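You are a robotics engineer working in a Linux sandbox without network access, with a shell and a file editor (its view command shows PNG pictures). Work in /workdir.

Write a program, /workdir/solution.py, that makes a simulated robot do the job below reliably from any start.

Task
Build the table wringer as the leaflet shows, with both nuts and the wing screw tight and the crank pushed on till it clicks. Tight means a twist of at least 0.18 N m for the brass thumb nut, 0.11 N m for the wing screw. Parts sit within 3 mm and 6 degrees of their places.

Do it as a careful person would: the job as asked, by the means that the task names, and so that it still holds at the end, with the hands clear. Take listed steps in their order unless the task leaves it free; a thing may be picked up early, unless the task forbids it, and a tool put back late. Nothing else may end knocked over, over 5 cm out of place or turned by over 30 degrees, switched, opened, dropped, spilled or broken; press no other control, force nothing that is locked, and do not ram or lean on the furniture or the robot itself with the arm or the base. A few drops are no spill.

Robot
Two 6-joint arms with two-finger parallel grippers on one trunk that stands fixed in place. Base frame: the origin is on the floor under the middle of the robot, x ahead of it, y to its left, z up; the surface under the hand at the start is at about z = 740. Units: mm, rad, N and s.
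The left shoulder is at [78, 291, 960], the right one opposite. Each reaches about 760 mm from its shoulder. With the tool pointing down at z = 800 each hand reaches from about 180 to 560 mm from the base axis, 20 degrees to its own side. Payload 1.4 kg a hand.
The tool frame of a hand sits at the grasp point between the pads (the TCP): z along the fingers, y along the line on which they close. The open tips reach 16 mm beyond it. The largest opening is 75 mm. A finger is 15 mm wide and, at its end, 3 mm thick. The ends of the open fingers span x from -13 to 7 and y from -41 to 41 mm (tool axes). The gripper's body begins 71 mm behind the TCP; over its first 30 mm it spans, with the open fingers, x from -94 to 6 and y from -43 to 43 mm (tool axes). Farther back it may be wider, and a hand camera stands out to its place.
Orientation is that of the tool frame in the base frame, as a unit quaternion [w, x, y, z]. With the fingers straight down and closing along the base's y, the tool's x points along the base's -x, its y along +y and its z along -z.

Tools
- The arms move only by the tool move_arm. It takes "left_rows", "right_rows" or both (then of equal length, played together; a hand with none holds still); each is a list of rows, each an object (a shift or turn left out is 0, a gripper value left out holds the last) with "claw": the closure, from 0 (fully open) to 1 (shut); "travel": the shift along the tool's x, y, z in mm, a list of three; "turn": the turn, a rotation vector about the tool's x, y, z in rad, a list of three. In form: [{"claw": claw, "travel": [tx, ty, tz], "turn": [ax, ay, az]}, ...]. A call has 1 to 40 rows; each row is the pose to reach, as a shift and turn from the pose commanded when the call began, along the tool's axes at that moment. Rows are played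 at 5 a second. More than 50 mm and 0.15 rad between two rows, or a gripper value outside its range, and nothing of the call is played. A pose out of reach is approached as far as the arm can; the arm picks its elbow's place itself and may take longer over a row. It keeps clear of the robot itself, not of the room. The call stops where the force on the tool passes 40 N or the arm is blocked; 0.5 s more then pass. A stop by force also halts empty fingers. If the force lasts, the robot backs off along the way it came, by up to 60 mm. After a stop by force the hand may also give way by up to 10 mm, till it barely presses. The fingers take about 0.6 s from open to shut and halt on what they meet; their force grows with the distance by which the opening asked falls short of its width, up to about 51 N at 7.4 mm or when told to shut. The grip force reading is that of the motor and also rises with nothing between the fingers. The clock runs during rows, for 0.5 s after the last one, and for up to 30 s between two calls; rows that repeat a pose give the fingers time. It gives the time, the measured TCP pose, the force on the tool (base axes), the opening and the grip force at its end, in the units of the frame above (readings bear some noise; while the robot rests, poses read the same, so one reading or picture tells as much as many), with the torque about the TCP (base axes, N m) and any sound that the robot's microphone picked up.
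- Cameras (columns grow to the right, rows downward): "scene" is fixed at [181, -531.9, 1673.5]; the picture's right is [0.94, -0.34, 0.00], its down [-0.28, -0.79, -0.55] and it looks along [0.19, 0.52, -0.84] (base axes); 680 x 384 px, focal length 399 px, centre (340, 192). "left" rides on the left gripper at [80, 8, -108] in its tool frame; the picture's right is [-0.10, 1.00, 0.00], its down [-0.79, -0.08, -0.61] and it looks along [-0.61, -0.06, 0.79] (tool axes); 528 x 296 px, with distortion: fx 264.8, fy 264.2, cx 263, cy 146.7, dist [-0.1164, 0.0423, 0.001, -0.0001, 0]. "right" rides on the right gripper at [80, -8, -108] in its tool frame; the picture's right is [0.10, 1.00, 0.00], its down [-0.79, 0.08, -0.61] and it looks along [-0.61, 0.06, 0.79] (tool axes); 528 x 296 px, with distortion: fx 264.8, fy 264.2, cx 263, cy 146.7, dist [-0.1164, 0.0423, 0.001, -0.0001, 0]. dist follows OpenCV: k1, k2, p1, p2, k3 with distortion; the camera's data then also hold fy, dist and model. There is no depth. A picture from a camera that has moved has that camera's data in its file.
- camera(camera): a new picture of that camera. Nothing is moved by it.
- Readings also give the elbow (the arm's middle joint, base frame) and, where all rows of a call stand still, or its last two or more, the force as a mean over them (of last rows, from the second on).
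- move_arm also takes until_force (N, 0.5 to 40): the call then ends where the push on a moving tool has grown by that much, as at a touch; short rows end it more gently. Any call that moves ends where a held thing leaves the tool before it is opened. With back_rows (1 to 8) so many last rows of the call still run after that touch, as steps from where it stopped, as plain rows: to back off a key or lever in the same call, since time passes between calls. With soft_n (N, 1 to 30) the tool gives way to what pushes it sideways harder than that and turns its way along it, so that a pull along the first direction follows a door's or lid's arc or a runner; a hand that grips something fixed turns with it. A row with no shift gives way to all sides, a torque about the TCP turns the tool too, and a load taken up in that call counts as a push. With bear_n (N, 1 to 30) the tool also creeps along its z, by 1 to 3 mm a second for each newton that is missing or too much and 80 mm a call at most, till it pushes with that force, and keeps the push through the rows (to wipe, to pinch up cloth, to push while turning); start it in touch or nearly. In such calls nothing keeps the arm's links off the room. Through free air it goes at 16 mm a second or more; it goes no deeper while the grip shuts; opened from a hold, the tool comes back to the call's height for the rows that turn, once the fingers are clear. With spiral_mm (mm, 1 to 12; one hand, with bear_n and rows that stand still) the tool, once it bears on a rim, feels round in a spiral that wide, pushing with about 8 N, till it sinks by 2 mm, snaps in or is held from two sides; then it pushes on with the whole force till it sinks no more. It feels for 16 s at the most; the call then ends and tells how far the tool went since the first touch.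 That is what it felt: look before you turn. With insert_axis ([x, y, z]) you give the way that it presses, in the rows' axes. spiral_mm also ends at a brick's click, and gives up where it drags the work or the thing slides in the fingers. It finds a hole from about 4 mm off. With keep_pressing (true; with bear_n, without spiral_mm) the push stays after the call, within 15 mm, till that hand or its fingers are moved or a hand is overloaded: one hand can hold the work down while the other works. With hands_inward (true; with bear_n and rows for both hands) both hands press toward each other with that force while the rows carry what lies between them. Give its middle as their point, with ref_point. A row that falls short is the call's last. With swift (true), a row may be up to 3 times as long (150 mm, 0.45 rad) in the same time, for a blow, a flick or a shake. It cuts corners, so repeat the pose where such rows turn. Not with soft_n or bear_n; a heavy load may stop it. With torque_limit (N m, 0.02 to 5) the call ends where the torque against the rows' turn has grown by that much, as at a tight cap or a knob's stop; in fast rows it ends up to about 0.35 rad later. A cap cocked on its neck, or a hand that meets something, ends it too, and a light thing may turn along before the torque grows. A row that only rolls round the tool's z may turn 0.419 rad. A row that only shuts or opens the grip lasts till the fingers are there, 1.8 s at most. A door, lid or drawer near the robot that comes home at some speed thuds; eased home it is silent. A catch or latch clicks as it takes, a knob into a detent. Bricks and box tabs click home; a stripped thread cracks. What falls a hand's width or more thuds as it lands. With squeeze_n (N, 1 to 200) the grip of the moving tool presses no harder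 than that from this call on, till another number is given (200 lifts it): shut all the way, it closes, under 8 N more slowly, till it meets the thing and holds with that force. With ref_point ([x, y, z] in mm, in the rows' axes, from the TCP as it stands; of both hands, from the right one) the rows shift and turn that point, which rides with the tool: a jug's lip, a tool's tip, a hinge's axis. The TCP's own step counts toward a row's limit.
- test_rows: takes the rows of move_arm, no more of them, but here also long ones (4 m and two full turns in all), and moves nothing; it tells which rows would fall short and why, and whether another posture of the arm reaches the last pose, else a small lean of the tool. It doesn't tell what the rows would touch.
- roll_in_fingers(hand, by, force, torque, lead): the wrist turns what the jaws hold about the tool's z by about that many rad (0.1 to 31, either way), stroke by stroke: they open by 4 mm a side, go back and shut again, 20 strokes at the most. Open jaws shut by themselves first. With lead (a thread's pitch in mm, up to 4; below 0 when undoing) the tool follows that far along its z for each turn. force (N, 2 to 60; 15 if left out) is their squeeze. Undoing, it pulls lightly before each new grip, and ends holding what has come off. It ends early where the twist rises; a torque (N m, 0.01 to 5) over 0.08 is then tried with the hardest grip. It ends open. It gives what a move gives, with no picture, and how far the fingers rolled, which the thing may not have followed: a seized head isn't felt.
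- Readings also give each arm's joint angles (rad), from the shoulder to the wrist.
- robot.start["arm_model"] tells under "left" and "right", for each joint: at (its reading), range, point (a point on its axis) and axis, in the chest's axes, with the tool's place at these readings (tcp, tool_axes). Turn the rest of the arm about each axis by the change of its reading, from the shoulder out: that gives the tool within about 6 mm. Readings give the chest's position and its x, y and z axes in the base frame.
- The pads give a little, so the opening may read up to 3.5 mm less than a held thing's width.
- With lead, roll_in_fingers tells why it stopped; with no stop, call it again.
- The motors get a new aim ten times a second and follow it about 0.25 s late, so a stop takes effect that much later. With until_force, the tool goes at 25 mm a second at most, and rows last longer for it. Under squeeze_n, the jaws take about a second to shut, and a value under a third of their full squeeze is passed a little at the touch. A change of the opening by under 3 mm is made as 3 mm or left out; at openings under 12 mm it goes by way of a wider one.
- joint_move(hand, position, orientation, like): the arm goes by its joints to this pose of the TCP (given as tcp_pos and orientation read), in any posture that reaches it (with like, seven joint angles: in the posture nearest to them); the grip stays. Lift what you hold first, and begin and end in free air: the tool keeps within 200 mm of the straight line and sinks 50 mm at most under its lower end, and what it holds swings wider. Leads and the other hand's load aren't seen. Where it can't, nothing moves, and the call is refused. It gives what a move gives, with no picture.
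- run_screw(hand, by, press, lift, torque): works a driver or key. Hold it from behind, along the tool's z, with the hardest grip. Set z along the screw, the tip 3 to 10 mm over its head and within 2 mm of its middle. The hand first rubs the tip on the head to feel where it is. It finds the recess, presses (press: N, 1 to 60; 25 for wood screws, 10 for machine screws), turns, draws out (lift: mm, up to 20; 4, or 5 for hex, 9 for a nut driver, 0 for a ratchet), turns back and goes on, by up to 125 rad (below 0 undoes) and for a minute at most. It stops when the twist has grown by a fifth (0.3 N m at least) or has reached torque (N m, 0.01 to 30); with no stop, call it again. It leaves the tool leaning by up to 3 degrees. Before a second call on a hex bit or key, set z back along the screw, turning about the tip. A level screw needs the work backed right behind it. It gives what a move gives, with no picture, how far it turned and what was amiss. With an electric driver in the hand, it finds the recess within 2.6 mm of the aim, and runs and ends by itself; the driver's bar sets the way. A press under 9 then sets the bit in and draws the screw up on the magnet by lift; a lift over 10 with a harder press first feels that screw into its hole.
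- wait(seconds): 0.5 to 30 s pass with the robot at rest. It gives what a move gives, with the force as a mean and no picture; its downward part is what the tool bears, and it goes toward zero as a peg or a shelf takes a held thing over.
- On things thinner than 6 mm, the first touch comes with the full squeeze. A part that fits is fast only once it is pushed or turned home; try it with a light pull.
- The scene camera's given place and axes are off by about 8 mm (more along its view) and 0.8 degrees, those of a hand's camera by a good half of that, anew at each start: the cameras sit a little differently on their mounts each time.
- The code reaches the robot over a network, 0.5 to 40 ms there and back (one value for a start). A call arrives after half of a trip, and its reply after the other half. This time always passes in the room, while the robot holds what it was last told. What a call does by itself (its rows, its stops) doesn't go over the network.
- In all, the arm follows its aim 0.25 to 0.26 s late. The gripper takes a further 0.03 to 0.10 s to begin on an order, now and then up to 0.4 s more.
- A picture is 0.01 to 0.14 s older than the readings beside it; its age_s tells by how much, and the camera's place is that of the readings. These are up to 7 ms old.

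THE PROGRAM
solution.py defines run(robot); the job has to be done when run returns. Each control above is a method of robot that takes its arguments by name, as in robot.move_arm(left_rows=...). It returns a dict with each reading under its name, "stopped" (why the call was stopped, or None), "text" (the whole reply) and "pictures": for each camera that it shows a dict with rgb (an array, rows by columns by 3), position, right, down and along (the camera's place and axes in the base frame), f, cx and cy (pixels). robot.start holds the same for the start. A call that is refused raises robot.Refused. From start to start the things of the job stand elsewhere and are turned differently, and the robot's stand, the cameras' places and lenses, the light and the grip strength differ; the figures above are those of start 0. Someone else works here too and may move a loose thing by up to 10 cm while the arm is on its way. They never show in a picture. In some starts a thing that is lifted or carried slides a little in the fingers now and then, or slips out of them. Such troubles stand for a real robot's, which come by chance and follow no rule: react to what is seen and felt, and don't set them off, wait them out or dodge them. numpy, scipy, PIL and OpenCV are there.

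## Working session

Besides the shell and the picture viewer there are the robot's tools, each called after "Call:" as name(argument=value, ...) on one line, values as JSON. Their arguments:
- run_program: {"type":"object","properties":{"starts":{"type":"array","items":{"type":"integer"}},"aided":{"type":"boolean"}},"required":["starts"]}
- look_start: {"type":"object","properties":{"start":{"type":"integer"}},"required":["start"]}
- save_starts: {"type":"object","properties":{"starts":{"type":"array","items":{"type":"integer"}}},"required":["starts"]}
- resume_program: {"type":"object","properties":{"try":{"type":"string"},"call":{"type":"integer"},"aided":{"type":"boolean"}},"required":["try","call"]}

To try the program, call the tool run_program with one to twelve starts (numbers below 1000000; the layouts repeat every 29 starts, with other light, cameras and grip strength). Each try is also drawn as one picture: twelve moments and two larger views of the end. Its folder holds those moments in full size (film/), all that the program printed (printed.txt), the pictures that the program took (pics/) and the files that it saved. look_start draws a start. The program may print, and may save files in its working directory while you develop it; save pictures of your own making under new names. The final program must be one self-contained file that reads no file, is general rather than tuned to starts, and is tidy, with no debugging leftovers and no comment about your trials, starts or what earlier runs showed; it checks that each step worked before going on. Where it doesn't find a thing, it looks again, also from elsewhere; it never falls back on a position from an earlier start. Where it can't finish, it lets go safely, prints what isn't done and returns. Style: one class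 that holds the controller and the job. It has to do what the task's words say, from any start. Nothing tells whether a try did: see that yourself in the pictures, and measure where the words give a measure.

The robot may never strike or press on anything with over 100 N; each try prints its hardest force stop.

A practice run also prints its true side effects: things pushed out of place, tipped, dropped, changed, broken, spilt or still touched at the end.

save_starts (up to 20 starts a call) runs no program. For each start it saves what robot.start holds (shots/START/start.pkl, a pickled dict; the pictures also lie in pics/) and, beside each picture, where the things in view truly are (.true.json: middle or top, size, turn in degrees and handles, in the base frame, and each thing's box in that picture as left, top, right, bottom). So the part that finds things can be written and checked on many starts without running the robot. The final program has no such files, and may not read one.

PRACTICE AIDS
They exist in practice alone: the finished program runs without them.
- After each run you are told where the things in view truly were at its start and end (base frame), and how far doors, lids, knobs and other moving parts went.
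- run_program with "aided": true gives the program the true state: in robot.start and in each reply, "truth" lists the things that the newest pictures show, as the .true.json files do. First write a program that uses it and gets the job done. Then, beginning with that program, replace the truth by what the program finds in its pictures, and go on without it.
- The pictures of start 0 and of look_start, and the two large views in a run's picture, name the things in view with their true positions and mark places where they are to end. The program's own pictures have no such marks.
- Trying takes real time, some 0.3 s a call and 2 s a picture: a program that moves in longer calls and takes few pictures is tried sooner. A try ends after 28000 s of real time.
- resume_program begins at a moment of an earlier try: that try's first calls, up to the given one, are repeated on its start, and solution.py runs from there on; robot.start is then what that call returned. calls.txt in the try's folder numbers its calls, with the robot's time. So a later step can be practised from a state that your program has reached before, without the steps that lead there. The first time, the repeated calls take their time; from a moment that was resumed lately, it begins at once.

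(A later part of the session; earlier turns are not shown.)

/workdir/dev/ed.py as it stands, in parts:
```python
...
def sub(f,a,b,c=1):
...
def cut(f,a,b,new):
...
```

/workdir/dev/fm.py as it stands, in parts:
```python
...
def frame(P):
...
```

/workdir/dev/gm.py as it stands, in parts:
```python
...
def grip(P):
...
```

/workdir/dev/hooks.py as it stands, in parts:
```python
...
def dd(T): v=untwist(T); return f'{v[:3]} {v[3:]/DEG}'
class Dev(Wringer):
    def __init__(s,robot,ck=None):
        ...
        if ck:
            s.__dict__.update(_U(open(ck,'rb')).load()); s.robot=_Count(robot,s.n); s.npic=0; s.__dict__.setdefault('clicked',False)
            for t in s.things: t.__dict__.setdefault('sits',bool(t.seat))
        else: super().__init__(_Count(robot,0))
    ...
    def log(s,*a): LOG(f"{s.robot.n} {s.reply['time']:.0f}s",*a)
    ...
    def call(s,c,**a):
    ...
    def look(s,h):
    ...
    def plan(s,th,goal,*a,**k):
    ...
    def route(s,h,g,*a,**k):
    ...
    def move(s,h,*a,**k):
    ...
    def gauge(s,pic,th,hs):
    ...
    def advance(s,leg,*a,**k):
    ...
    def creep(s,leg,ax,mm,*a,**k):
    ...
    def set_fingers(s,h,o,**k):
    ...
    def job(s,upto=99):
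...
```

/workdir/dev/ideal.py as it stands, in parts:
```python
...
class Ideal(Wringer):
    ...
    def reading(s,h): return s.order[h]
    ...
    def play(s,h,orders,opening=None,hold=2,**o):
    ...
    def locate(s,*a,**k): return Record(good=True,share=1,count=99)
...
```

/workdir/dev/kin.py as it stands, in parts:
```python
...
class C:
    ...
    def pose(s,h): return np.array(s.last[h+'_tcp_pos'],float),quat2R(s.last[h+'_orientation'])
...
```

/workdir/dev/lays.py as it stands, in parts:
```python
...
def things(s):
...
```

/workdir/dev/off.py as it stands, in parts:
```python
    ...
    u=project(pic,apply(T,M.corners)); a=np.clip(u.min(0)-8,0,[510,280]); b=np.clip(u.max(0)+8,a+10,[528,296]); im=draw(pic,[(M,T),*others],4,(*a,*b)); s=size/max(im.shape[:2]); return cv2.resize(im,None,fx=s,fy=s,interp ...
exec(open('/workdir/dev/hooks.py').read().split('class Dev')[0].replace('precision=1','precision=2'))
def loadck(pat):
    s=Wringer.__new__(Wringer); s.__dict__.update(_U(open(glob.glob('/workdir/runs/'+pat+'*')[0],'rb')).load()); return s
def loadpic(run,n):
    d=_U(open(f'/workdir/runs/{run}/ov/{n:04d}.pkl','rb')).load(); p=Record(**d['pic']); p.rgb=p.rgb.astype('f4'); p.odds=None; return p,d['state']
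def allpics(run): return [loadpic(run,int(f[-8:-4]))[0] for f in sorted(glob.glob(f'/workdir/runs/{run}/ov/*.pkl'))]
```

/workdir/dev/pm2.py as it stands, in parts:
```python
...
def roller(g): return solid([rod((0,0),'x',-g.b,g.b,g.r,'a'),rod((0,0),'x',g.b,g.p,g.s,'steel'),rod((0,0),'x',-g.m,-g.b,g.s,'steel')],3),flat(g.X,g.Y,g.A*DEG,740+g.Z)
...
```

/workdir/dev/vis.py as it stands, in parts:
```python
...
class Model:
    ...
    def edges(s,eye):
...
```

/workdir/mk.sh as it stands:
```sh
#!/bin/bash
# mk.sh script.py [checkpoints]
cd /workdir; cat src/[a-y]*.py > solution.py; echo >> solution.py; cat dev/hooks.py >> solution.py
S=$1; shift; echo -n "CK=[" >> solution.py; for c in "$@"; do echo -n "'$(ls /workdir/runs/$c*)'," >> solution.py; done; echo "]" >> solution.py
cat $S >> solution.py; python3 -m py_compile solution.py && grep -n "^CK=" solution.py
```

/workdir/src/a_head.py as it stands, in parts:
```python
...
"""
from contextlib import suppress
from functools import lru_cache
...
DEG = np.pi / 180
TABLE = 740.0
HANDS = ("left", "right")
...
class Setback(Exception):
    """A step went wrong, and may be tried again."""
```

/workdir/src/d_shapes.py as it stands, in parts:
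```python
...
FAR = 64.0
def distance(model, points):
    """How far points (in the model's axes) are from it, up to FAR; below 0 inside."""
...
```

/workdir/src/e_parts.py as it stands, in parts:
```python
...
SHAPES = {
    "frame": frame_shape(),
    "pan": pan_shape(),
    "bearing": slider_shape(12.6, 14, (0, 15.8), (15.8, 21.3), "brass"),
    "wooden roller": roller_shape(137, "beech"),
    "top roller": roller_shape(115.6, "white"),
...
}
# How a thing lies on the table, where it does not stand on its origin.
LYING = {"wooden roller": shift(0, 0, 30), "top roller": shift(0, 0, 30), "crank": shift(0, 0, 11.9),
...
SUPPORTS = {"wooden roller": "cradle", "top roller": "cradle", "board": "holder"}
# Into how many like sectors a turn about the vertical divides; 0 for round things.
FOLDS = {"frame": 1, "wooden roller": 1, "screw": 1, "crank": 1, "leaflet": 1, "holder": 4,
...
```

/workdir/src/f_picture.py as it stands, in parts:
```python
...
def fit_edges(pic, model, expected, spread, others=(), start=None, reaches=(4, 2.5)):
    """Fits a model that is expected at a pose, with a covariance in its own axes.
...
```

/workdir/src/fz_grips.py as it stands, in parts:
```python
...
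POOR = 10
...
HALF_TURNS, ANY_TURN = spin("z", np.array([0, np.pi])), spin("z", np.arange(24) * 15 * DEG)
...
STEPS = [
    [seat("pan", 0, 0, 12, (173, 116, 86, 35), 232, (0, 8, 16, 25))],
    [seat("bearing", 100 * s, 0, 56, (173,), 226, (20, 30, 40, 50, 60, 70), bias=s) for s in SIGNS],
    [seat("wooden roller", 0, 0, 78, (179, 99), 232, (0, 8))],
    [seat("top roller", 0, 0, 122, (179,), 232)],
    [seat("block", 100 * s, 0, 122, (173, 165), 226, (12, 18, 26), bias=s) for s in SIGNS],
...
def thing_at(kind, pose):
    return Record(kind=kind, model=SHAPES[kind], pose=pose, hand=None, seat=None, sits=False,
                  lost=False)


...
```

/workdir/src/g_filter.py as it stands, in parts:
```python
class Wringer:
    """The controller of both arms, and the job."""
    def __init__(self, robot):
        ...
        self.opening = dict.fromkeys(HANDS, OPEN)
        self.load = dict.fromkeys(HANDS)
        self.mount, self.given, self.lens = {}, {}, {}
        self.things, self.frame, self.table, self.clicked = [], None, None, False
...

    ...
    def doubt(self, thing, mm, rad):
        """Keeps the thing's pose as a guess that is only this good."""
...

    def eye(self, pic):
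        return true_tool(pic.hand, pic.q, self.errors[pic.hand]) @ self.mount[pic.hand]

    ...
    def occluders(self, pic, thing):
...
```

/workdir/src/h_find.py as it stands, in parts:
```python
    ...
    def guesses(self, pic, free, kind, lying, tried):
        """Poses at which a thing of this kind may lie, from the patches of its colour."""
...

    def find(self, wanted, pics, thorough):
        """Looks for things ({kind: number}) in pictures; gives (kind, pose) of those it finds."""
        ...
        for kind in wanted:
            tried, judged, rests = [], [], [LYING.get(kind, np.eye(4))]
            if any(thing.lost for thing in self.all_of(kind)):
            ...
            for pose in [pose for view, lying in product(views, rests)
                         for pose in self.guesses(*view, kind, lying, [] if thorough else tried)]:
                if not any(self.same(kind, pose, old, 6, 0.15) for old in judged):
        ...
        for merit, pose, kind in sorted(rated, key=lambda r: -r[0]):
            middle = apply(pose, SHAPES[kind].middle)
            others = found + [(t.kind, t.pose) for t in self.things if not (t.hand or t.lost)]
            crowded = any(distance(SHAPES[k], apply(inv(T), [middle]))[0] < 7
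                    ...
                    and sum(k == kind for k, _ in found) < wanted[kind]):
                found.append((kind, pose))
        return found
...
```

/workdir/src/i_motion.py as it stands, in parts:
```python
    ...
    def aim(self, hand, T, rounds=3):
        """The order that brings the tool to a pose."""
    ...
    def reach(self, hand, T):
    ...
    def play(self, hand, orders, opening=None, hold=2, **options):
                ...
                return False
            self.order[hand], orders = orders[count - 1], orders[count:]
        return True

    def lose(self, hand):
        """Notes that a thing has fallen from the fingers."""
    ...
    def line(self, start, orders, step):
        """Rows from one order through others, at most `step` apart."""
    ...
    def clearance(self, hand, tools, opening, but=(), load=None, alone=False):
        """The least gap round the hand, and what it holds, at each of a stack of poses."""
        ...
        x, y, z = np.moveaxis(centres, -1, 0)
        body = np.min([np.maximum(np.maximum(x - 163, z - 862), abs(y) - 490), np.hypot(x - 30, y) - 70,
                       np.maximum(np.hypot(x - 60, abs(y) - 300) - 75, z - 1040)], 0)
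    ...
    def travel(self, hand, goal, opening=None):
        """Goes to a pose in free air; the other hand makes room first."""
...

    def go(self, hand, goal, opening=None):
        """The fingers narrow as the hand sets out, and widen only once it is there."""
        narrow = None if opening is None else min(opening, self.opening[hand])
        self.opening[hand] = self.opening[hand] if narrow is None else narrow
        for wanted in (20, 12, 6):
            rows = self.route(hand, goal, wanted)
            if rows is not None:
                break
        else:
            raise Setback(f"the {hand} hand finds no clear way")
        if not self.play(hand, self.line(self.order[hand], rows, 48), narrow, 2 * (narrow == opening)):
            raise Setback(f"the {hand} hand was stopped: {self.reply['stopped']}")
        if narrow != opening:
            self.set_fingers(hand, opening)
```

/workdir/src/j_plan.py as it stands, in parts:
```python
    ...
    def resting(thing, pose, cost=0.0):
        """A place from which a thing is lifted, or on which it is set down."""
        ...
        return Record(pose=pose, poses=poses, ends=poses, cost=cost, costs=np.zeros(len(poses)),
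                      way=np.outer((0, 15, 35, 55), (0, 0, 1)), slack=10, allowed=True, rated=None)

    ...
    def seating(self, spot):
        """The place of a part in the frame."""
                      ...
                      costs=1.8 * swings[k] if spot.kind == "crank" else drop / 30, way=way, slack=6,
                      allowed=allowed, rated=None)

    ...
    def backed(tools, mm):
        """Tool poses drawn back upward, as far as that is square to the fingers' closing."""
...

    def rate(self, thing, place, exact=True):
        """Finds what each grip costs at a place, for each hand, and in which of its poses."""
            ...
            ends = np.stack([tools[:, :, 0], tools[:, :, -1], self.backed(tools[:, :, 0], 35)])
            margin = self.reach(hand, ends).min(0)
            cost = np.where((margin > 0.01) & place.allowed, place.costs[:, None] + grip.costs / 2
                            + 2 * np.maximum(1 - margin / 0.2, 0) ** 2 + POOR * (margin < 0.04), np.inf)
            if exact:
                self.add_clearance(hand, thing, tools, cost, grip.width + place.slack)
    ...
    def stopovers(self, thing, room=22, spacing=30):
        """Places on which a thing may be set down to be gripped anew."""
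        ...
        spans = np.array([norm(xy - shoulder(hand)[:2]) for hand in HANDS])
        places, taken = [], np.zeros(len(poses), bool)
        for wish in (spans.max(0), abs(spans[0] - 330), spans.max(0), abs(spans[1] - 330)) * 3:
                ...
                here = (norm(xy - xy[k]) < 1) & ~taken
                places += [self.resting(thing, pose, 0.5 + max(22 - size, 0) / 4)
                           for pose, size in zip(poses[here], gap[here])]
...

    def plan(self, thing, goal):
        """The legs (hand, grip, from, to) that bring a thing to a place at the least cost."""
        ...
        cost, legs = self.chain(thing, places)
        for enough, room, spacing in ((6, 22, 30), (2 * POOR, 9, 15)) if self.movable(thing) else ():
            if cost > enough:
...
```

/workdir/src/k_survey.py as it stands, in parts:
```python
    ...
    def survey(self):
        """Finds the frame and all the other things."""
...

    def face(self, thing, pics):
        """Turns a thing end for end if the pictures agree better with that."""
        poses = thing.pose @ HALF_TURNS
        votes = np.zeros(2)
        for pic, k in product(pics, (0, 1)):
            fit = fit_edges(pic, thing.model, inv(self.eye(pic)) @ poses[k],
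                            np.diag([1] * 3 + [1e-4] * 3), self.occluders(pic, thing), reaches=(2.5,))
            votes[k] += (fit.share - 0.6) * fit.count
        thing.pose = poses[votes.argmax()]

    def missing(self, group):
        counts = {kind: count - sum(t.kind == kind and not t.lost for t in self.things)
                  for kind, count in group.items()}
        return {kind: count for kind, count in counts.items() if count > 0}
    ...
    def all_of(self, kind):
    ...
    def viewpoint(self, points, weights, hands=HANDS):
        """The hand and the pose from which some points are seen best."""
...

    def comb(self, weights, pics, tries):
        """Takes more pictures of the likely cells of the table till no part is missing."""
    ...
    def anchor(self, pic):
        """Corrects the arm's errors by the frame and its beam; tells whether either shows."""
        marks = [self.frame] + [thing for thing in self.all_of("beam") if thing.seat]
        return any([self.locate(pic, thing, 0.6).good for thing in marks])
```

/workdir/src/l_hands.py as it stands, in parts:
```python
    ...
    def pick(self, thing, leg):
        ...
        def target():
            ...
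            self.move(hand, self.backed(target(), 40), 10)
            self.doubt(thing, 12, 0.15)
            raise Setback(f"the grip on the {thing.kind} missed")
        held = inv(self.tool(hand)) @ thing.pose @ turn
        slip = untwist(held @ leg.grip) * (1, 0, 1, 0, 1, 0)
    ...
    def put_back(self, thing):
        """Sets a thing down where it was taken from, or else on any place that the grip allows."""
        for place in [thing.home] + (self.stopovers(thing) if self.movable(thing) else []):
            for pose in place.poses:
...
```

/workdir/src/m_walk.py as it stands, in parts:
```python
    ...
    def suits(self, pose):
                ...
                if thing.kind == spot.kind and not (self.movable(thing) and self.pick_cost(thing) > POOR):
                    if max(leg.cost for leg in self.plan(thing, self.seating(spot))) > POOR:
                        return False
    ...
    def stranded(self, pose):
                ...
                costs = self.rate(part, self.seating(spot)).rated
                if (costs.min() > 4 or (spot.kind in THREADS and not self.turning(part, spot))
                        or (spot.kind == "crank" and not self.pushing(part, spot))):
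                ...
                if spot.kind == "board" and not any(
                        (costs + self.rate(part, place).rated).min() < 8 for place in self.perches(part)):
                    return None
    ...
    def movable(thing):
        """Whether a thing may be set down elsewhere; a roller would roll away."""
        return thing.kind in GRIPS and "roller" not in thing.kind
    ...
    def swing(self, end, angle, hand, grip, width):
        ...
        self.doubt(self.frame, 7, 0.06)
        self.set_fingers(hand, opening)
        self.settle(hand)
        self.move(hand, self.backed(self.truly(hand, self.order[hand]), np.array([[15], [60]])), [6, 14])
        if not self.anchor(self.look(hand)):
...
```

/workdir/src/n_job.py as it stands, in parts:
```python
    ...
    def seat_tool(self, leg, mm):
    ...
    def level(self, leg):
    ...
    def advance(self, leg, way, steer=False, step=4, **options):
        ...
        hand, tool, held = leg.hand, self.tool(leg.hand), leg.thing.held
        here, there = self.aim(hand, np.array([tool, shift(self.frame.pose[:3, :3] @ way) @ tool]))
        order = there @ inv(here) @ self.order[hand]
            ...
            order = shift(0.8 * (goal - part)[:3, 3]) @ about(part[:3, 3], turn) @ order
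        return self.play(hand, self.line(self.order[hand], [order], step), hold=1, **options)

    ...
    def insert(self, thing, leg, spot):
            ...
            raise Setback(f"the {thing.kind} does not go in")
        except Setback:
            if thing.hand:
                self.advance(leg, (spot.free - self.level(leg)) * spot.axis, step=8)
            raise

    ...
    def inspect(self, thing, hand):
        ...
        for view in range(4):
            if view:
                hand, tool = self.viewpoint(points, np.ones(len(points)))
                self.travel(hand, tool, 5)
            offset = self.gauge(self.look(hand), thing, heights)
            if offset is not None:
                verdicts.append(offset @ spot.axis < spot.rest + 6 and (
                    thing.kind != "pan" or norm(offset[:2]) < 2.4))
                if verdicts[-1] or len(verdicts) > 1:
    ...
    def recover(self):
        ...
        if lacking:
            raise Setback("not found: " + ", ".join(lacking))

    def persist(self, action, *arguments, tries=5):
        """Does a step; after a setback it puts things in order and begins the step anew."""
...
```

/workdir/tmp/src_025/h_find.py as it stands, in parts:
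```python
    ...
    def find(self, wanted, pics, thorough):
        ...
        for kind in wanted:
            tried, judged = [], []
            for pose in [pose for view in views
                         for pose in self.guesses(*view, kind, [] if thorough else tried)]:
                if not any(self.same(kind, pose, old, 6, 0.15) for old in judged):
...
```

View /workdir/tmp/a.png

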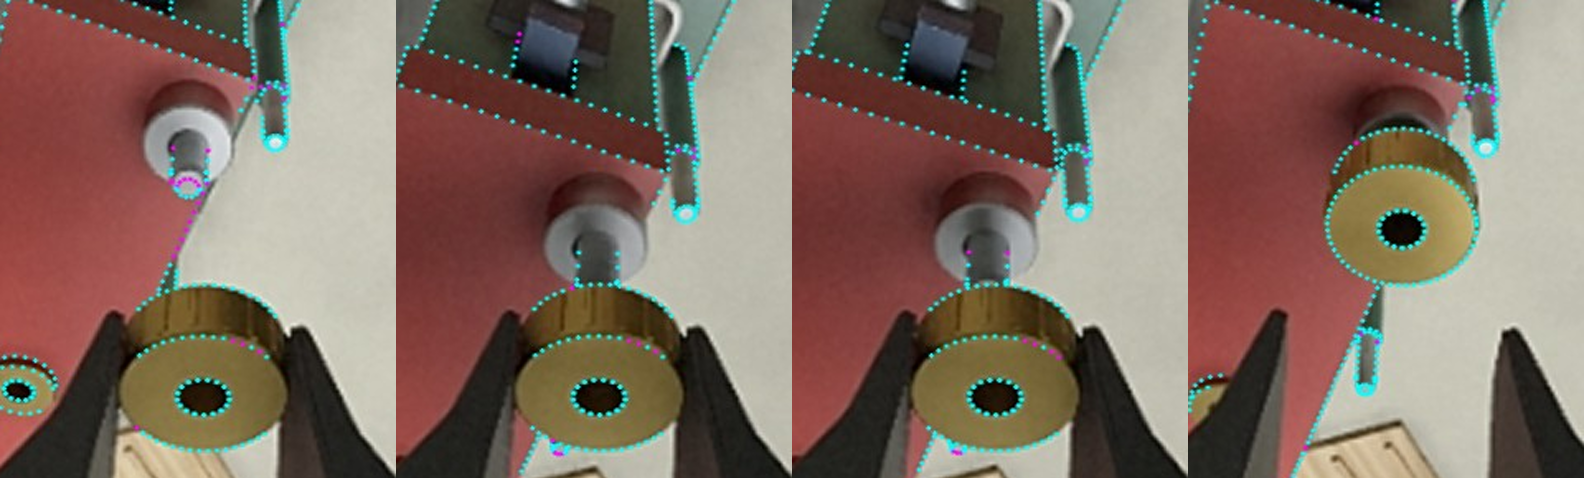

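```bash
cd /workdir && cat dev/ed.py && PYTHONPATH=dev python3 - <<'E'
from ed import *
# A: widen where there is room
cut('i_motion','    def go(self, hand, goal, opening=None):','        for wanted in (20, 12, 6):','''    def go(self, hand, goal, opening=None):
        """The fingers narrow as the hand sets out, and widen only where they have room for it."""
        narrow = None if opening is None else min(opening, self.opening[hand])
        self.opening[hand] = self.opening[hand] if narrow is None else narrow
        stop = goal
        if narrow != opening:
            stops = self.backed(goal, np.array([[0], [15], [30], [45]]))
            room = np.min([self.clearance(hand, stops, w) for w in np.linspace(narrow, opening, 7)], 0)
            best = np.argmax(np.where(self.reach(hand, stops) > 0.01, np.minimum(room, 10), -FAR))
            stop = stops[best] if best else goal
''')
sub('i_motion','rows = self.route(hand, goal, wanted)','rows = self.route(hand, stop, wanted)')
sub('i_motion','''            self.set_fingers(hand, opening)

''' if False else '''        if narrow != opening:
            self.set_fingers(hand, opening)
''','''        if narrow != opening:
            self.set_fingers(hand, opening)
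        if stop is not goal:
            self.move(hand, goal, 12)
''')
# B: body margin, clipped rows
sub('i_motion','np.maximum(np.maximum(x - 163, z - 862), abs(y) - 490)','np.maximum(np.maximum(x - 173, z - 872), abs(y) - 500)')
sub('i_motion','''            self.order[hand], orders = orders[count - 1], orders[count:]
''','''            self.order[hand], orders = orders[count - 1], orders[count:]
            if not orders and f"row {count}: " in self.reply["text"]:
                self.order[hand] = self.reading(hand)
''')
# C, F: mishaps and stretch
sub('j_plan','''            margin = self.reach(hand, ends).min(0)
            cost = np.where((margin > 0.01) & place.allowed, place.costs[:, None] + grip.costs / 2
                            + 2 * np.maximum(1 - margin / 0.2, 0) ** 2 + POOR * (margin < 0.04), np.inf)
''','''            q, margin = inverse(hand, self.aim(hand, ends, 1))
            margin, bend = margin.min(0), q[..., 2].min(0) - FOREARM_BEND
            cost = np.where((margin > 0.01) & place.allowed, place.costs[:, None] + grip.costs / 2
                            + 2 * np.maximum(1 - margin / 0.2, 0) ** 2 + POOR * (margin < 0.04)
                            + place.finesse * np.maximum(1 - bend / 0.95, 0) ** 1.5
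                            + self.shunned(hand, tools[:, :, 0]), np.inf)
''')
sub('j_plan','''    def rate(self, thing, place, exact=True):''','''    def shunned(self, hand, tools):
        """A cost for tool poses like those at which something has gone wrong before."""
        cost = np.zeros(tools.shape[:-2])
        for tool in self.mishaps[hand]:
            miss = tools - tool
            cost += 3 * np.maximum(1 - norm(miss[..., :3, 3]) / 60 - norm(norm(miss[..., :3, :3])) / 1.2, 0)
        return cost

    def rate(self, thing, place, exact=True):''')
sub('j_plan','slack=10, allowed=True, rated=None)','slack=10, allowed=True, finesse=0)')
sub('j_plan','allowed=allowed, rated=None)','allowed=allowed, finesse=5)')
sub('g_filter','''        self.load = dict.fromkeys(HANDS)
''','''        self.load, self.mishaps = dict.fromkeys(HANDS), {hand: [] for hand in HANDS}
''')
sub('l_hands','''            self.doubt(thing, 12, 0.15)
''','''            self.doubt(thing, 12, 0.15)
            self.mishaps[hand].append(target())
''')
sub('n_job','''        except Setback:
            if thing.hand:
''','''        except Setback:
            if thing.hand:
                self.mishaps[leg.hand].append(self.seat_tool(leg, leg.drop))
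''')
sub('m_walk','costs.min() > 4 or','costs.min() > 5.5 or')
sub('m_walk','.rated).min() < 8 for place','.rated).min() < 9.5 for place')
# G: steer in true space
cut('n_job','        here, there = self.aim(hand, np.array([tool, shift(self.frame.pose[:3, :3] @ way) @ tool]))','        return self.play(hand, self.line(self.order[hand], [order], step), hold=1, **options)','''        motion = shift(self.frame.pose[:3, :3] @ way)
        if steer:
            part, goal = tool @ held, self.seat_tool(leg, self.level(leg)) @ held
            turn = spin("z", 0.6 * yaw_of(goal @ inv(part)) * (leg.thing.model.radius > 70))
            motion = motion @ shift(0.8 * (goal - part)[:3, 3]) @ about(part[:3, 3], turn)
        here, there = self.aim(hand, np.array([tool, motion @ tool]))
        order = there @ inv(here) @ self.order[hand]
''')
# I: anchor retry
sub('g_filter','''    def eye(self, pic):''','''    def shake(self, hand, rad):
        """Allows for the play in an arm's joints having shifted."""
        rows = np.arange(len(self.cov))[self.arm_slot[hand]][LOCAL]
        self.cov[rows, rows] += (rad * np.array([0.4, 0.4, 0.4, 1, 1, 1])) ** 2

    def eye(self, pic):''')
sub('k_survey','''        return any([self.locate(pic, thing, 0.6).good for thing in marks])''','''        fits = [self.locate(pic, thing, 0.6) for thing in marks]
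        if not any(fit.good for fit in fits) and sum(fit.count for fit in fits) > 60:
            self.shake(pic.hand, 0.6 * DEG)
            fits = [self.locate(pic, thing, 0.65) for thing in marks]
        return any(fit.good for fit in fits)''')
sub('dev/hooks.py',"s.__dict__.setdefault('clicked',False)","s.__dict__.setdefault('clicked',False); s.__dict__.setdefault('mishaps',{h:[] for h in HANDS})")
sub('dev/off.py',"'rb')).load()); return s\ndef loadpic","'rb')).load()); s.__dict__.setdefault('mishaps',{h:[] for h in HANDS}); return s\ndef loadpic")
E
grep -h "out of reach" runs/036*/log.txt | sed -e 's/  */ /g' | cut -c1-260 | awk 'NR%6==1' | head -6
cat > tmp/t1.py <<'E'
exec(open('/workdir/dev/off.py').read())
import re,copy
tot=fix=0
for run in sorted(glob.glob('/workdir/runs/036_start*')):
    run=run.split('/')[-1]
    try: L=open(f'/workdir/runs/{run}/log.txt').read()
    except: continue
    s=loadck(run+'/ck*survey'); n0=s.n
    bad={int(m) for m in re.findall(r'meas (\d+) frame share \S+ n \d\d\d.*BAD',L)}-{int(m) for m in re.findall(r'meas (\d+) (?:frame|beam) share \S+ n \d+ sur \d+  ',L)}
    out=[]
    for n in sorted(b for b in bad if b>n0):
        try: p,st=loadpic(run,n)
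        except: continue
        s.things=st['things']; s.errors=st['errors']; s.cov=st['cov'].astype(float); s.seen_at=st['seen_at']; s.frame=s.all_of('frame')[0]
        s.load={h:next((t for t in s.things if t.hand==h),None) for h in HANDS}
        e=s.eye(p); f0=s.frame.pose; ok=s.anchor(p); d=untwist(inv(inv(f0)@e)@inv(s.frame.pose)@s.eye(p))
        out.append(f'{n}:{"ok %.1f/%.1f"%(norm(d[:3]),norm(d[3:])/DEG) if ok else "BAD"}'); tot+=1; fix+=ok
    print(run,' '.join(out))
print(fix,tot)
E
OMP_NUM_THREADS=1 python3 tmp/t1.py
```

```text
import os
def _f(f): return '/workdir/'+f if '/' in f else f'/workdir/src/{f}.py'
def sub(f,a,b,c=1):
    f=_f(f); s=open(f).read(); assert a in s,(f,a); open(f,'w').write(s.replace(a,b,c))
def cut(f,a,b,new):
    f=_f(f); s=open(f).read(); i=s.index(a); j=s.index(b,i) if b else len(s); open(f,'w').write(s[:i]+new+s[j:])
477 757s > move_arm | right hand out of reach, approached as far as the arm can: row 1 (row 1: the arm is stretched; short by 3.0 mm and 0.0 rad)
746 1136s > move_arm | right hand out of reach, approached as far as the arm can: row 1 (row 1: the arm can't take that pose from this posture; short by 0.0 mm and 0.052 rad) head pan, tilt: [0.068, 1.026]
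220 419s > move_arm | right hand out of reach, approached as far as the arm can: row 4 (row 4: the arm would meet the robot's body; short by 11.0 mm and 0.0 rad) stops so far: 1, the hardest at 40 N
238 438s > move_arm | right hand out of reach, approached as far as the arm can: row 4 (row 4: the arm would meet the robot's body; short by 7.0 mm and 0.0 rad) stops so far: 1, the hardest at 40 N
036_start74 303:ok 1.8/0.4
036_start75 
036_start76 89:BAD 608:ok 1.5/0.3
036_start77 
036_start78 260:BAD
036_start79 94:ok 5.8/0.7 99:ok 4.5/1.3
036_start80 412:ok 1.5/0.3
036_start81 127:BAD 445:ok 1.2/0.4
6 9
```

```bash
cd /workdir && cat src/a_head.py | head -29 && PYTHONPATH=dev python3 - <<'E'
from ed import *
sub('i_motion','''            if not orders and f"row {count}: " in self.reply["text"]:
                self.order[hand] = self.reading(hand)
''','''            short = max(map(float, re.findall(r"short by ([\\d.]+) mm", self.reply["text"])), default=0)
            miss = (self.reading(hand) - self.order[hand])[:3, 3]
            self.order[hand] = shift(miss * min(short / (norm(miss) + 1e-6), 1)) @ self.order[hand]
''')
sub('a_head','from contextlib','import re\nfrom contextlib')
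cut('k_survey','    def face(self, thing, pics):','    def missing(self, group):','''    def face(self, thing, pics):
        """Turns a thing end for end if the pictures agree better with that; gives by how much."""
        poses, votes = thing.pose @ HALF_TURNS, np.zeros(2)
        for pic, k in product(pics, (0, 1)):
            fit = fit_edges(pic, thing.model, inv(self.eye(pic)) @ poses[k],
                            np.diag([1] * 3 + [1e-4] * 3), self.occluders(pic, thing), reaches=(2.5,))
            if fit.count:
                telling = abs(distance(thing.model, apply(HALF_TURNS[1], fit.edges.points))) > 2
                votes[k] += (fit.edges.found - 0.5) @ (fit.edges.weights * telling)
        thing.pose = poses[votes.argmax()]
        return votes

''')
E
cat > tmp/t1.py <<'E'
exec(open('/workdir/dev/off.py').read())
for f in sorted(glob.glob('/workdir/runs/0[23][356]*/ck*survey.pkl')):
    run=f.split('/')[-2]; s=loadck(run+'/ck*survey')
    try: P=[p for p in allpics(run) if p.n<=s.n]
    except Exception as e: print(run,e); continue
    if not s.all_of('wooden roller'): continue
    t=s.all_of('wooden roller')[0]; y=yaw_of(t.pose)/DEG; p0=t.pose; v=s.face(t,P); vf=s.face(s.frame,P)
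    per=[]
    for p in P:
        t.pose=p0; w=s.face(t,[p])
        if abs(w).max()>0: per.append('%.0f/%.0f'%tuple(w))
    print(run,len(P),p0[:2,3].round(),round(y),v,'frame',vf,' '.join(per))
E
OMP_NUM_THREADS=1 python3 tmp/t1.py
```

```text
"""Builds the table wringer with two soft arms and their hand cameras.

Every part has a solid model. Models are fitted to the edges in the pictures, and one Kalman
filter keeps both the places of the things and the errors of the arms. Grips and paths are
chosen by checking reach and clearance against the same models. Units are mm, rad, N and s.
"""
from contextlib import suppress
from functools import lru_cache
from itertools import product
from types import SimpleNamespace as Record

import cv2
import numpy as np
from scipy.ndimage import map_coordinates
from scipy.sparse.csgraph import dijkstra
from scipy.spatial.transform import Rotation

DEG = np.pi / 180
TABLE = 740.0
HANDS = ("left", "right")
SIDE = {"left": 1, "right": -1}
OTHER = {"left": "right", "right": "left"}
OPEN = 75.0


class Setback(Exception):
    """A step went wrong, and may be tried again."""


023_start58 16 [486. 462.] -102 [ 15.96 -14.53] frame [ 145.36 -177.62] 5/0 3/-4 0/-3 2/0 -0/0 1/0 3/0 0/-6 1/-1 1/0
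023_start60 16 [554. 429.] -84 [ 23.9  -20.74] frame [  95.76 -189.72] 4/0 5/-4 0/-4 1/0 1/0 5/0 6/0 4/-7 0/-2 -1/-3
023_start61 16 [541. 397.] -86 [ 11.29 -19.44] frame [ 80.39 -94.48] 1/0 3/-4 0/-5 0/0 0/0 3/0 2/0 0/-7 -0/-2 1/-2
023_start62 16 [532. 328.] -88 [ 31.61 -22.79] frame [191.86 -89.29] 5/-4 5/-5 0/-5 5/-0 5/-1 5/0 4/0 0/-3 2/-3 0/-2
023_start63 24 [498. 508.] -98 [ 23.05 -16.39] frame [ 144.7  -212.88] 5/0 1/-4 6/-4 2/0 1/0 5/0 4/-7 1/-0 -0/-1
023_start64 16 [412. 422.] -99 [ 22.69 -17.42] frame [ 126.2  -208.79] 5/0 0/-5 0/-5 5/0 6/0 5/0 0/-6 1/0 1/-1
023_start65 16 [424. 373.] -89 [ 32.2  -16.78] frame [308.47 -53.04] 5/0 4/-5 0/-3 5/0 5/0 5/0 5/0 0/-7 1/-0 2/-2
023_start66 16 [479. 583.] -107 [25.19 -8.1 ] frame [ 167.48 -221.21] 6/-4 5/-4 3/0 3/0 4/0 1/0 2/-1
023_start68 16 [418. 494.] -96 [ 19.54 -11.78] frame [171.13 -92.29] 5/-4 3/-5 5/0 2/0 1/0 2/0 1/-2 2/-1
023_start69 16 [509. 353.] -61 [ 26.43 -34.4 ] frame [ 242.92 -176.68] 4/-6 3/-6 0/-6 5/0 4/0 4/-6 4/0 0/-4 2/-3 0/-3
025_start58 16 [481. 459.] -99 [ 11.67 -17.1 ] frame [ 144.91 -178.26] 4/0 5/-4 0/-4 -0/0 1/0 -1/0 3/0 0/-6 -0/-1 -1/-1
025_start59 16 [444. 266.] -69 [ 29.42 -27.19] frame [ 144.01 -138.45] 4/-7 6/0 0/-6 5/-3 5/0 4/-7 4/0 0/1 2/-3 0/-3
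025_start60 16 [555. 429.] -84 [ 25.62 -19.94] frame [  97.95 -199.6 ] 4/-0 5/-4 -0/-4 1/0 2/0 5/0 5/0 4/-7 2/-2 -1/-2
025_start63 16 [498. 508.] -98 [ 25.17 -15.63] frame [ 124.23 -207.9 ] 5/0 5/-4 5/-3 1/0 1/0 4/0 4/-7 1/0 -0/-1
035_start70 27 [566. 230.] -107 [ 37.07 -38.98] frame [ 256.11 -170.25] 5/-4 5/-4 0/-6 5/-3 4/-4 -1/-4 4/-7 0/-5 1/-1 0/-1 2/0 8/0 3/0
035_start71 16 [530. 470.] -94 [ 35.38 -17.66] frame [ 178.88 -219.35] 4/0 5/-4 6/-4 2/0 5/0 7/0 4/-7 0/-2 2/-1
035_start72 16 [481. 398.] -87 [ 31.96 -20.05] frame [224.11 -88.5 ] 5/0 5/-5 0/-5 4/0 3/0 6/0 5/0 0/-7 3/-3 3/-1
035_start73 16 [513. 480.] -66 [ 23.52 -18.91] frame [357.58 -86.93] 4/0 4/-3 -4/-4 2/0 1/0 4/0 5/0 3/-8 3/0 2/-3
036_start74 16 [503. 472.] -88 [ 31.36 -17.74] frame [ 123.33 -285.36] 4/0 4/-5 6/-3 -2/0 5/0 6/0 4/-7 2/-2 2/-1
036_start75 16 [565. 541.] -90 [ 23.8  -16.45] frame [  99.43 -253.27] 4/0 4/-4 4/-4 2/0 3/0 5/-6 1/-1 0/-2
036_start76 16 [471. 377.] -95 [ 17.62 -17.31] frame [  96.5  -152.67] 5/0 5/-4 0/-5 3/0 1/0 0/0 4/0 0/-6 1/-2 -0/-1
036_start77 16 [434. 466.] -109 [ 14.06 -16.51] frame [ 137.54 -161.58] 5/0 2/-5 0/-4 1/0 4/0 0/-6 2/-1 -0/-0
036_start78 16 [497. 292.] -91 [ 25.35 -28.84] frame [ 256.4  -113.29] 5/-5 6/-5 0/-6 5/0 5/0 -2/-4 4/0 0/-5 0/-3 2/-1
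036_start79 16 [428. 446.] -94 [ 15.91 -18.61] frame [230.61 -58.85] 5/-2 0/-5 0/-4 4/0 5/0 0/-6 1/0 0/-2
036_start80 16 [577. 359.] -99 [ 22.14 -22.58] frame [248.97 -97.49] 5/0 5/-4 0/-5 2/0 2/-5 4/-3 4/0 0/-4 -0/-2 0/0
036_start81 16 [445. 612.] 74 [-5.05  0.88] frame [ 316.54 -150.66] -2/1 -3/-0 0/0 0/-1 0/-0 0/0
```

```bash
cd /workdir && PYTHONPATH=dev python3 - <<'E'
from ed import *
cut('e_parts','# How a thing lies on the table, where','# Into how many like sectors','''# How a thing lies on the table, where it does not stand on its origin; on what else it may lie.
LYING = {"wooden roller": shift(0, 0, 22), "top roller": shift(0, 0, 22), "crank": shift(0, 0, 11.9),
         "screw": shift(0, 40, 7.8) @ spin("x", 90 * DEG)}
SUPPORTS = {"wooden roller": ("cradle", 8), "top roller": ("cradle", 8), "board": ("holder", 37.5)}
''')
sub('h_find','''    def find(self, wanted, pics, thorough):''','''    def rests(self, kind):
        """The ways in which a thing that is looked for may lie; the rollers come in their cradle."""
        rests = [LYING.get(kind, np.eye(4))]
        if kind in SUPPORTS:
            rests.append(shift(0, 0, SUPPORTS[kind][1]) @ rests[0])
        if any(thing.lost for thing in self.all_of(kind)):
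            return rests
        return rests[1:] if "roller" in kind else rests[:1]

    def has_place(self, kind, pose, found):
        """Whether a thing can lie at a pose, for all that is known of the other things."""
        middle = apply(pose, SHAPES[kind].middle)
        support, height = SUPPORTS.get(kind, (None, 0))
        for other, T in found + [(t.kind, t.pose) for t in self.things if not (t.hand or t.lost)]:
            if other == support:
                over = distance(SHAPES[other], apply(inv(T), [(*middle[:2], TABLE + 4)]))[0] < 2
                if over != (pose[2, 3] - TABLE - LYING.get(kind, np.eye(4))[2, 3] > height / 2):
                    return False
            elif (distance(SHAPES[other], apply(inv(T), [middle]))[0] < 7
                  or (other == kind and norm(middle - apply(T, SHAPES[kind].middle)) < 25)):
                return False
        return True

    def find(self, wanted, pics, thorough):''')
cut('h_find','            tried, judged, rests = [], [], [LYING','                         for pose in self.guesses(*view','''            tried, judged = [], []
            for pose in [pose for view, lying in product(views, self.rests(kind))
''')
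cut('h_find','''            middle = apply(pose, SHAPES[kind].middle)
            others = found +''','''                found.append((kind, pose))''','''            if (merit > (0.85 if SHAPES[kind].radius < 60 else 0.7) and self.has_place(kind, pose, found)
                    and sum(k == kind for k, _ in found) < wanted[kind]):
''')
sub('k_survey','''        thing.pose = poses[votes.argmax()]
        return votes
''','''        thing.pose, thing.unsure = poses[votes.argmax()], np.ptp(votes) < 12

    def tell_ends(self, roller):
        """Takes more pictures till it is plain at which end of a roller its long shaft is."""
        ends, pics = apply(roller.pose, [(126, 0, 0), (-126, 0, 0)]), []
        while roller.unsure and len(pics) < 4:
            pics.append(self.look_at(ends))
            self.anchor(pics[-1])
            self.locate(pics[-1], roller)
            self.face(roller, pics)
        roller.unsure = False
''')
sub('k_survey','"""Turns a thing end for end if the pictures agree better with that; gives by how much."""','"""Turns a thing end for end if the pictures agree better with that."""')
sub('k_survey','''    def comb(self, weights, pics, tries):''','''    def look_at(self, points):
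        """Takes a picture of some points from a good place."""
        hand, tool = self.viewpoint(points, np.ones(len(points)))
        if hand is None:
            raise Setback("no camera can be brought to where it is needed")
        self.travel(hand, tool, 5)
        return self.look(hand)

    def comb(self, weights, pics, tries):''')
sub('m_walk','''            hand, tool = self.viewpoint(points, np.ones(len(points)))
            if hand:
                self.travel(hand, tool, 5)
                if self.anchor(self.look(hand)):
                    return
''','''            if self.anchor(self.look_at(points)):
                return
''')
sub('n_job','''            if view:
                hand, tool = self.viewpoint(points, np.ones(len(points)))
                self.travel(hand, tool, 5)
            offset = self.gauge(self.look(hand), thing, heights)
''','''            offset = self.gauge(self.look_at(points) if view else self.look(hand), thing, heights)
''')
sub('n_job','''            raise Setback("not found: " + ", ".join(lacking))
''','''            raise Setback("not found: " + ", ".join(lacking))
        self.tell_ends(*self.all_of("wooden roller"))
''')
sub('fz_grips','lost=False)','lost=False, unsure=False)')
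# rollers may be set down on the table as a last resort
sub('j_plan','''    def plan(self, thing, goal):''','''    def plan(self, thing, goal, direct=False):''')
sub('j_plan','if self.movable(thing) else ():','if not direct else ():')
sub('j_plan','for enough, room, spacing in ((6, 22, 30), (2 * POOR, 9, 15)) if not direct else ():','for enough, room, spacing in () if direct else ((4.6, 22, 30), (2 * POOR, 9, 15)):')
sub('j_plan','places += [self.resting(thing, pose, 0.5 + max(22 - size, 0) / 4)','places += [self.resting(thing, pose, toll + max(22 - size, 0) / 4)')
sub('j_plan','places, taken = [], np.zeros(len(poses), bool)','places, taken, toll = [], np.zeros(len(poses), bool), 0.5 if self.movable(thing) else POOR / 2')
sub('m_walk','for leg in self.plan(thing, self.seating(spot))) > POOR:','for leg in self.plan(thing, self.seating(spot), not self.movable(thing))) > POOR:')
sub('m_walk','''                    if max(leg.cost for leg in self.plan(thing, self.seating(spot), not self.movable(thing))) > POOR:''','''                    legs = self.plan(thing, self.seating(spot), direct=not self.movable(thing))
                    if max(leg.cost for leg in legs) > POOR:''')
sub('m_walk','a roller would roll away','a roller might roll away')
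sub('l_hands','[thing.home] + (self.stopovers(thing) if self.movable(thing) else [])','[thing.home] + self.stopovers(thing)')
sub('dev/hooks.py',"t.__dict__.setdefault('sits',bool(t.seat))","t.__dict__.setdefault('sits',bool(t.seat)); t.__dict__.setdefault('unsure',False)")
E
grep -n "OTHER_RESTS\|LYING" src/*.py | cut -c1-140; cat dev/allideal.sh; sed -n 1,200p dev/ideal.py | cut -c1-200 | head -60; ls runs/036_start76/ck* runs/036_start74/ck* runs/036_start80/ck* | xargs -n1 basename | tr '\n' ' '
```

```text
src/e_parts.py:100:LYING = {"wooden roller": shift(0, 0, 22), "top roller": shift(0, 0, 22), "crank": shift(0, 0, 11.9),
src/h_find.py:98:        rests = [LYING.get(kind, np.eye(4))]
src/h_find.py:112:                if over != (pose[2, 3] - TABLE - LYING.get(kind, np.eye(4))[2, 3] > height / 2):
src/j_plan.py:99:            tools = thing.pose @ inv(LYING.get(thing.kind, np.eye(4))) @ holds.poses
src/j_plan.py:144:        lying = LYING.get(thing.kind, np.eye(4))
#!/bin/bash
cd /workdir/dev; export OMP_NUM_THREADS=1
printf '%s\n' "$@" | xargs -P2 -I{} sh -c 'python3 ideal.py 0 {} 2>&1 | cut -c1-230 | tail -5 > ../tmp/ideal_$(echo {} | tr / _).txt'
for p in "$@"; do cat ../tmp/ideal_$(echo $p | tr / _).txt; done
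"""the job's planning on an ideal robot"""
from off import *
RG=np.random.default_rng(int(__import__("os").environ.get("SEED",0)))
class Ideal(Wringer):
    T=0;N=0;V=True
    def say(s,*a):
        if s.V: print(f'{s.T:.0f}s cpu{time.process_time():.0f}',*a,flush=True)
    def reading(s,h): return s.order[h]
    def width(s,h): return s.w[h]
    def play(s,h,orders,opening=None,hold=2,**o):
        orders=list(orders); v=untwist(inv(np.array([s.order[h]]+orders[:-1]))@np.array(orders))
        if not o.get('swift'): assert norm(v[:,:3]).max()<50 and norm(v[:,3:]).max()<.15,v
        m=inverse(h,np.array(orders))[1].min()
        if m<0: s.say('OUT OF REACH',m,sys._getframe(2).f_code.co_name)
        s.order[h]=orders[-1]; s.T+=.2*(len(orders)+hold)+.5; s.N+=1
        if opening is not None: s.opening[h]=opening; s.w[h]=max(opening,s.expect_w); s.T+=.5
        return True
    def look(s,h): return Record(hand=h)
    def locate(s,*a,**k): return Record(good=True,share=1,count=99)
    def check_load(s,*a,**k): return Record(good=True,share=1,count=99)
    def pick(s,th,leg):
        s.expect_w=GRIPS[th.kind].width; s.picks+=1; return super().pick(th,leg)
    def swing(s,e,a,h,g,w):
        s.expect_w=w; s.say('swing',e,round(a/DEG),h,w); s.swings+=1; super().swing(e,a,h,g,w); s.frame.pose=s.frame.pose@flat(*RG.normal(size=3)*(6,6,.035),0); s.say('  frame',s.frame.pose[:2,3].roun
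    def plan(s,th,goal):
        try: L=super().plan(th,goal)
        except Setback:
            a=s.rate(th,s.resting(th,th.pose)); b=s.rate(th,s.resting(th,th.pose),False)
            near=sorted((round(float(norm((o.pose-th.pose)[:2,3]))),o.kind) for o in s.things if o is not th)[:2]
            print('  FAIL',th.kind,'at',th.pose[:3,3].round(),round(yaw_of(th.pose)/DEG),'start',a.rated.min(1),'reach only',b.rated.min(1),'goal',goal.rated.min(1),near,'frame',s.frame.pose[:2,3].rou
        g=GRIPS[th.kind]; o=''
        for l in L:
            k=norm((g.poses-l.grip).reshape(-1,16)).argmin(); o+=f' [{l.hand} {l.cost:.1f} t{g.tilts[k]} l{g.leans[k]} -> {l.end.poses[l.last][:3,3].round()}]'
        s.say('plan',th.kind,th.pose[:2,3].round(),o); return L
    def walks(s,*b):
        t=time.time(); W=super().walks(*b); s.say('walks',len(W),f'{time.time()-t:.1f}s',*[(round(w.cost,1),[(int(e),round(a/DEG)) for e,a in w.swings],[t.kind for t in w.in_way],w.pose[:2,3].round(),
def ideal(pat):
    s=loadck(pat); s.__class__=Ideal; s.w=dict(s.opening); s.expect_w=0; s.picks=s.swings=0; s.reply={'stopped':None,'left_force':[0,0,0],'right_force':[0,0,0]}
    for t in s.things: t.__dict__.setdefault('sits',bool(t.seat))
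    s.clicked=False
    if not s.all_of('leaflet'): s.add_thing('leaflet',flat(788,-57,0))
    return s
def click_home(s,c,sp):
    if s.pushing(c,sp) is None: raise Setback('no push')
Ideal.click_home=click_home
def gauge(s,pic,th,h): return h[0]*th.seat.axis
Ideal.gauge=gauge
def collect(s,pics):
    for t in s.things: t.lost=False
Ideal.collect=collect
def tug(s,th):
    s.expect_w=20; p=th.pose; s.picks+=1
    try: Wringer.tug(s,th)
    except Setback: print('  FAIL tug',th.kind,p[:2,3].round(),round(yaw_of(p)/DEG),'frame',s.frame.pose[:2,3].round(),round(yaw_of(s.frame.pose)/DEG)); raise
    print('  tug',th.kind,p[:2,3].round(),th.pose[:2,3].round(),flush=True)
Ideal.tug=tug
def tighten(s,th,sp):
    w=s.turning(th,sp); s.say('  turning',w and (w.hand,round(w.arc/DEG),round(w.merit))); th.pose=s.frame.pose@sp.pose
Ideal.tighten=tighten
def whole(pat,V=True):
ck0044_survey.pkl ck0095_swing.pkl ck0109_swing.pkl ck0122_swing.pkl ck0136_placed.pkl ck0136_swing.pkl ck0191_pan.pkl ck0224_bearing.pkl ck0254_bearing.pkl ck0303_woodenroller.pkl ck0345_toproller.pkl ck0373_block.pkl ck0408_block.pkl ck0461_spring.pkl ck0642_beam.pkl ck0672_collar.pkl ck0751_collar.pkl ck0866_nut.pkl ck0998_nut.pkl ck1025_crash.pkl ck0044_survey.pkl ck0091_swing.pkl ck0106_placed.pkl ck0106_swing.pkl ck0159_pan.pkl ck0207_bearing.pkl ck0260_bearing.pkl ck0311_woodenroller.pkl ck0358_toproller.pkl ck0390_block.pkl ck0443_block.pkl ck0477_spring.pkl ck0508_beam.pkl ck0538_collar.pkl ck0580_collar.pkl ck0720_nut.pkl ck0772_crash.pkl ck0044_survey.pkl ck0093_swing.pkl ck0107_swing.pkl ck0122_placed.pkl ck0122_swing.pkl ck0179_pan.pkl ck0232_bearing.pkl ck0291_bearing.pkl ck0347_woodenroller.pkl ck0393_toproller.pkl ck0429_block.pkl ck0481_block.pkl ck0514_spring.pkl ck0545_beam.pkl ck0573_collar.pkl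 ck0675_collar.pkl ck0798_nut.pkl ck0925_nut.pkl ck1053_crash.pkl 
```

```bash
cd /workdir && cat > dev/s11.py <<'E'
def _test(s,leg):
    spot=leg.spot; h=leg.hand; touch=spot.touches[0]
    if getattr(leg,'tested',0): return Wringer.lead_in(s,leg)
    leg.tested=1
    for a,bear,sp in (((3,0),6,5),((0,3),6,5),((-3,0),12,5),((0,-3),3,4)):
        leg.aside=np.dot(a,np.eye(3)[spot.axis==0])
        for _ in range(2): s.advance(leg,(touch+9-s.level(leg))*spot.axis,True,6)
        s.line_up(leg)
        s.creep(leg,spot.axis,touch+1,touch)
        t0=s.reply['time']; o0=s.offset(leg)
        way=s.tool(h)[:3,:3].T@s.frame.pose[:3,:3]@-spot.axis
        r=s.call('move_arm',**{h+'_rows':[{'travel':[0,0,0]}]},bear_n=bear,spiral_mm=sp,insert_axis=way.tolist())
        s.log('SPIRAL',spot.kind,a,bear,'from',o0,'to',s.offset(leg),'touch',touch,'t %.1f'%(r['time']-t0),'F',r[h+'_force'],'|',r['stopped'],'|',' '.join(l for l in r['text'].split('\n') if not l.startswith(('left_','right_','chest','time:','left j','right j','head','stops so')))[:400])
        s.order[h]=s.reading(h)
        s.play(h,[s.order[h]],hold=1); s.log('   idle',s.offset(leg),s.reply[h+'_force'])
        s.advance(leg,(touch+12-s.level(leg))*spot.axis,step=6); s.log('   up',s.offset(leg),s.reply[h+'_force'],dd(inv(s.order[h])@s.reading(h)))
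    leg.aside=np.zeros(3)
    return Wringer.lead_in(s,leg)
Dev.lead_in=_test
def script(s):
    L=[sp for st in STEPS for sp in st]; n=sum(bool(t.seat) for t in s.things)
    s.job(n+3)
E
./mk.sh dev/s11.py 036_start76/ck0508
```

```text
2839:CK=['/workdir/runs/036_start76/ck0508_beam.pkl',]
```

Call:
resume_program(try="036_start76", call=508)

```text
start 76: the program ran to its end; ended at 1382 s after 298 calls; force stops 0; side effects: none; picture: runs/037_start76/film.png
truly, at the start (base frame, mm): wringer frame middle [473.0, 93.0, 849.0], turned 146.0 degrees; drip pan middle [348.0, 336.0, 750.0], turned -90.0 degrees; bronze bearing middle [238.0, 324.0, 751.0], turned -9.0 degrees; pressure block middle [517.0, -178.0, 753.0], turned 99.0 degrees; bronze bearing middle [232.0, 168.0, 751.0], turned -87.0 degrees; pressure block middle [209.0, -265.0, 753.0], turned 129.0 degrees; wooden roller middle [474.0, 363.0, 770.0], turned -5.0 degrees; top roller middle [557.0, 365.0, 770.0], turned 175.0 degrees; leaf spring middle [305.0, 50.0, 750.0], turned -90.0 degrees; top beam middle [250.0, 2.0, 750.0], turned -88.0 degrees; steel collar middle [238.0, -172.0, 746.0], turned 4.0 degrees; feed board middle [389.0, -170.0, 746.0], turned 45.0 degrees; cloth guide middle [307.0, -388.0, 751.0], turned 126.0 degrees; steel collar middle [280.0, -190.0, 746.0], turned 67.0 degrees; feed board middle [627.0, -279.0, 746.0], turned -44.0 degrees; cloth guide middle [494.0, -77.0, 751.0], turned 94.0 degrees
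truly, at the end (base frame, mm): wringer frame middle [372.0, 69.0, 849.0], turned -138.0 degrees; bronze bearing middle [443.0, 132.0, 809.0], turned 43.0 degrees; pressure block middle [443.0, 132.0, 876.0], turned -138.0 degrees; top roller middle [368.0, 66.0, 864.0], turned -48.0 degrees; leaf spring middle [370.0, 66.0, 895.0], turned 42.0 degrees; top beam middle [369.0, 65.0, 926.0], turned -138.0 degrees; steel collar middle [453.0, 119.0, 938.0], turned 72.0 degrees; feed board middle [389.0, -170.0, 746.0], turned 45.0 degrees; cloth guide middle [307.0, -388.0, 751.0], turned 126.0 degrees; steel collar middle [283.0, 11.0, 938.0], turned 92.0 degrees; feed board middle [627.0, -279.0, 746.0], turned -44.0 degrees; brass thumb nut middle [282.0, 11.0, 952.0], turned 31.0 degrees; brass thumb nut middle [325.0, -496.0, 748.0], turned -171.0 degrees; wing screw middle [484.0, -352.0, 748.0], turned -35.0 degrees; crank middle [221.0, -378.0, 752.0], turned -2.0 degrees; screw stand middle [355.0, -325.0, 759.0], turned -90.0 degrees
BUILT
```

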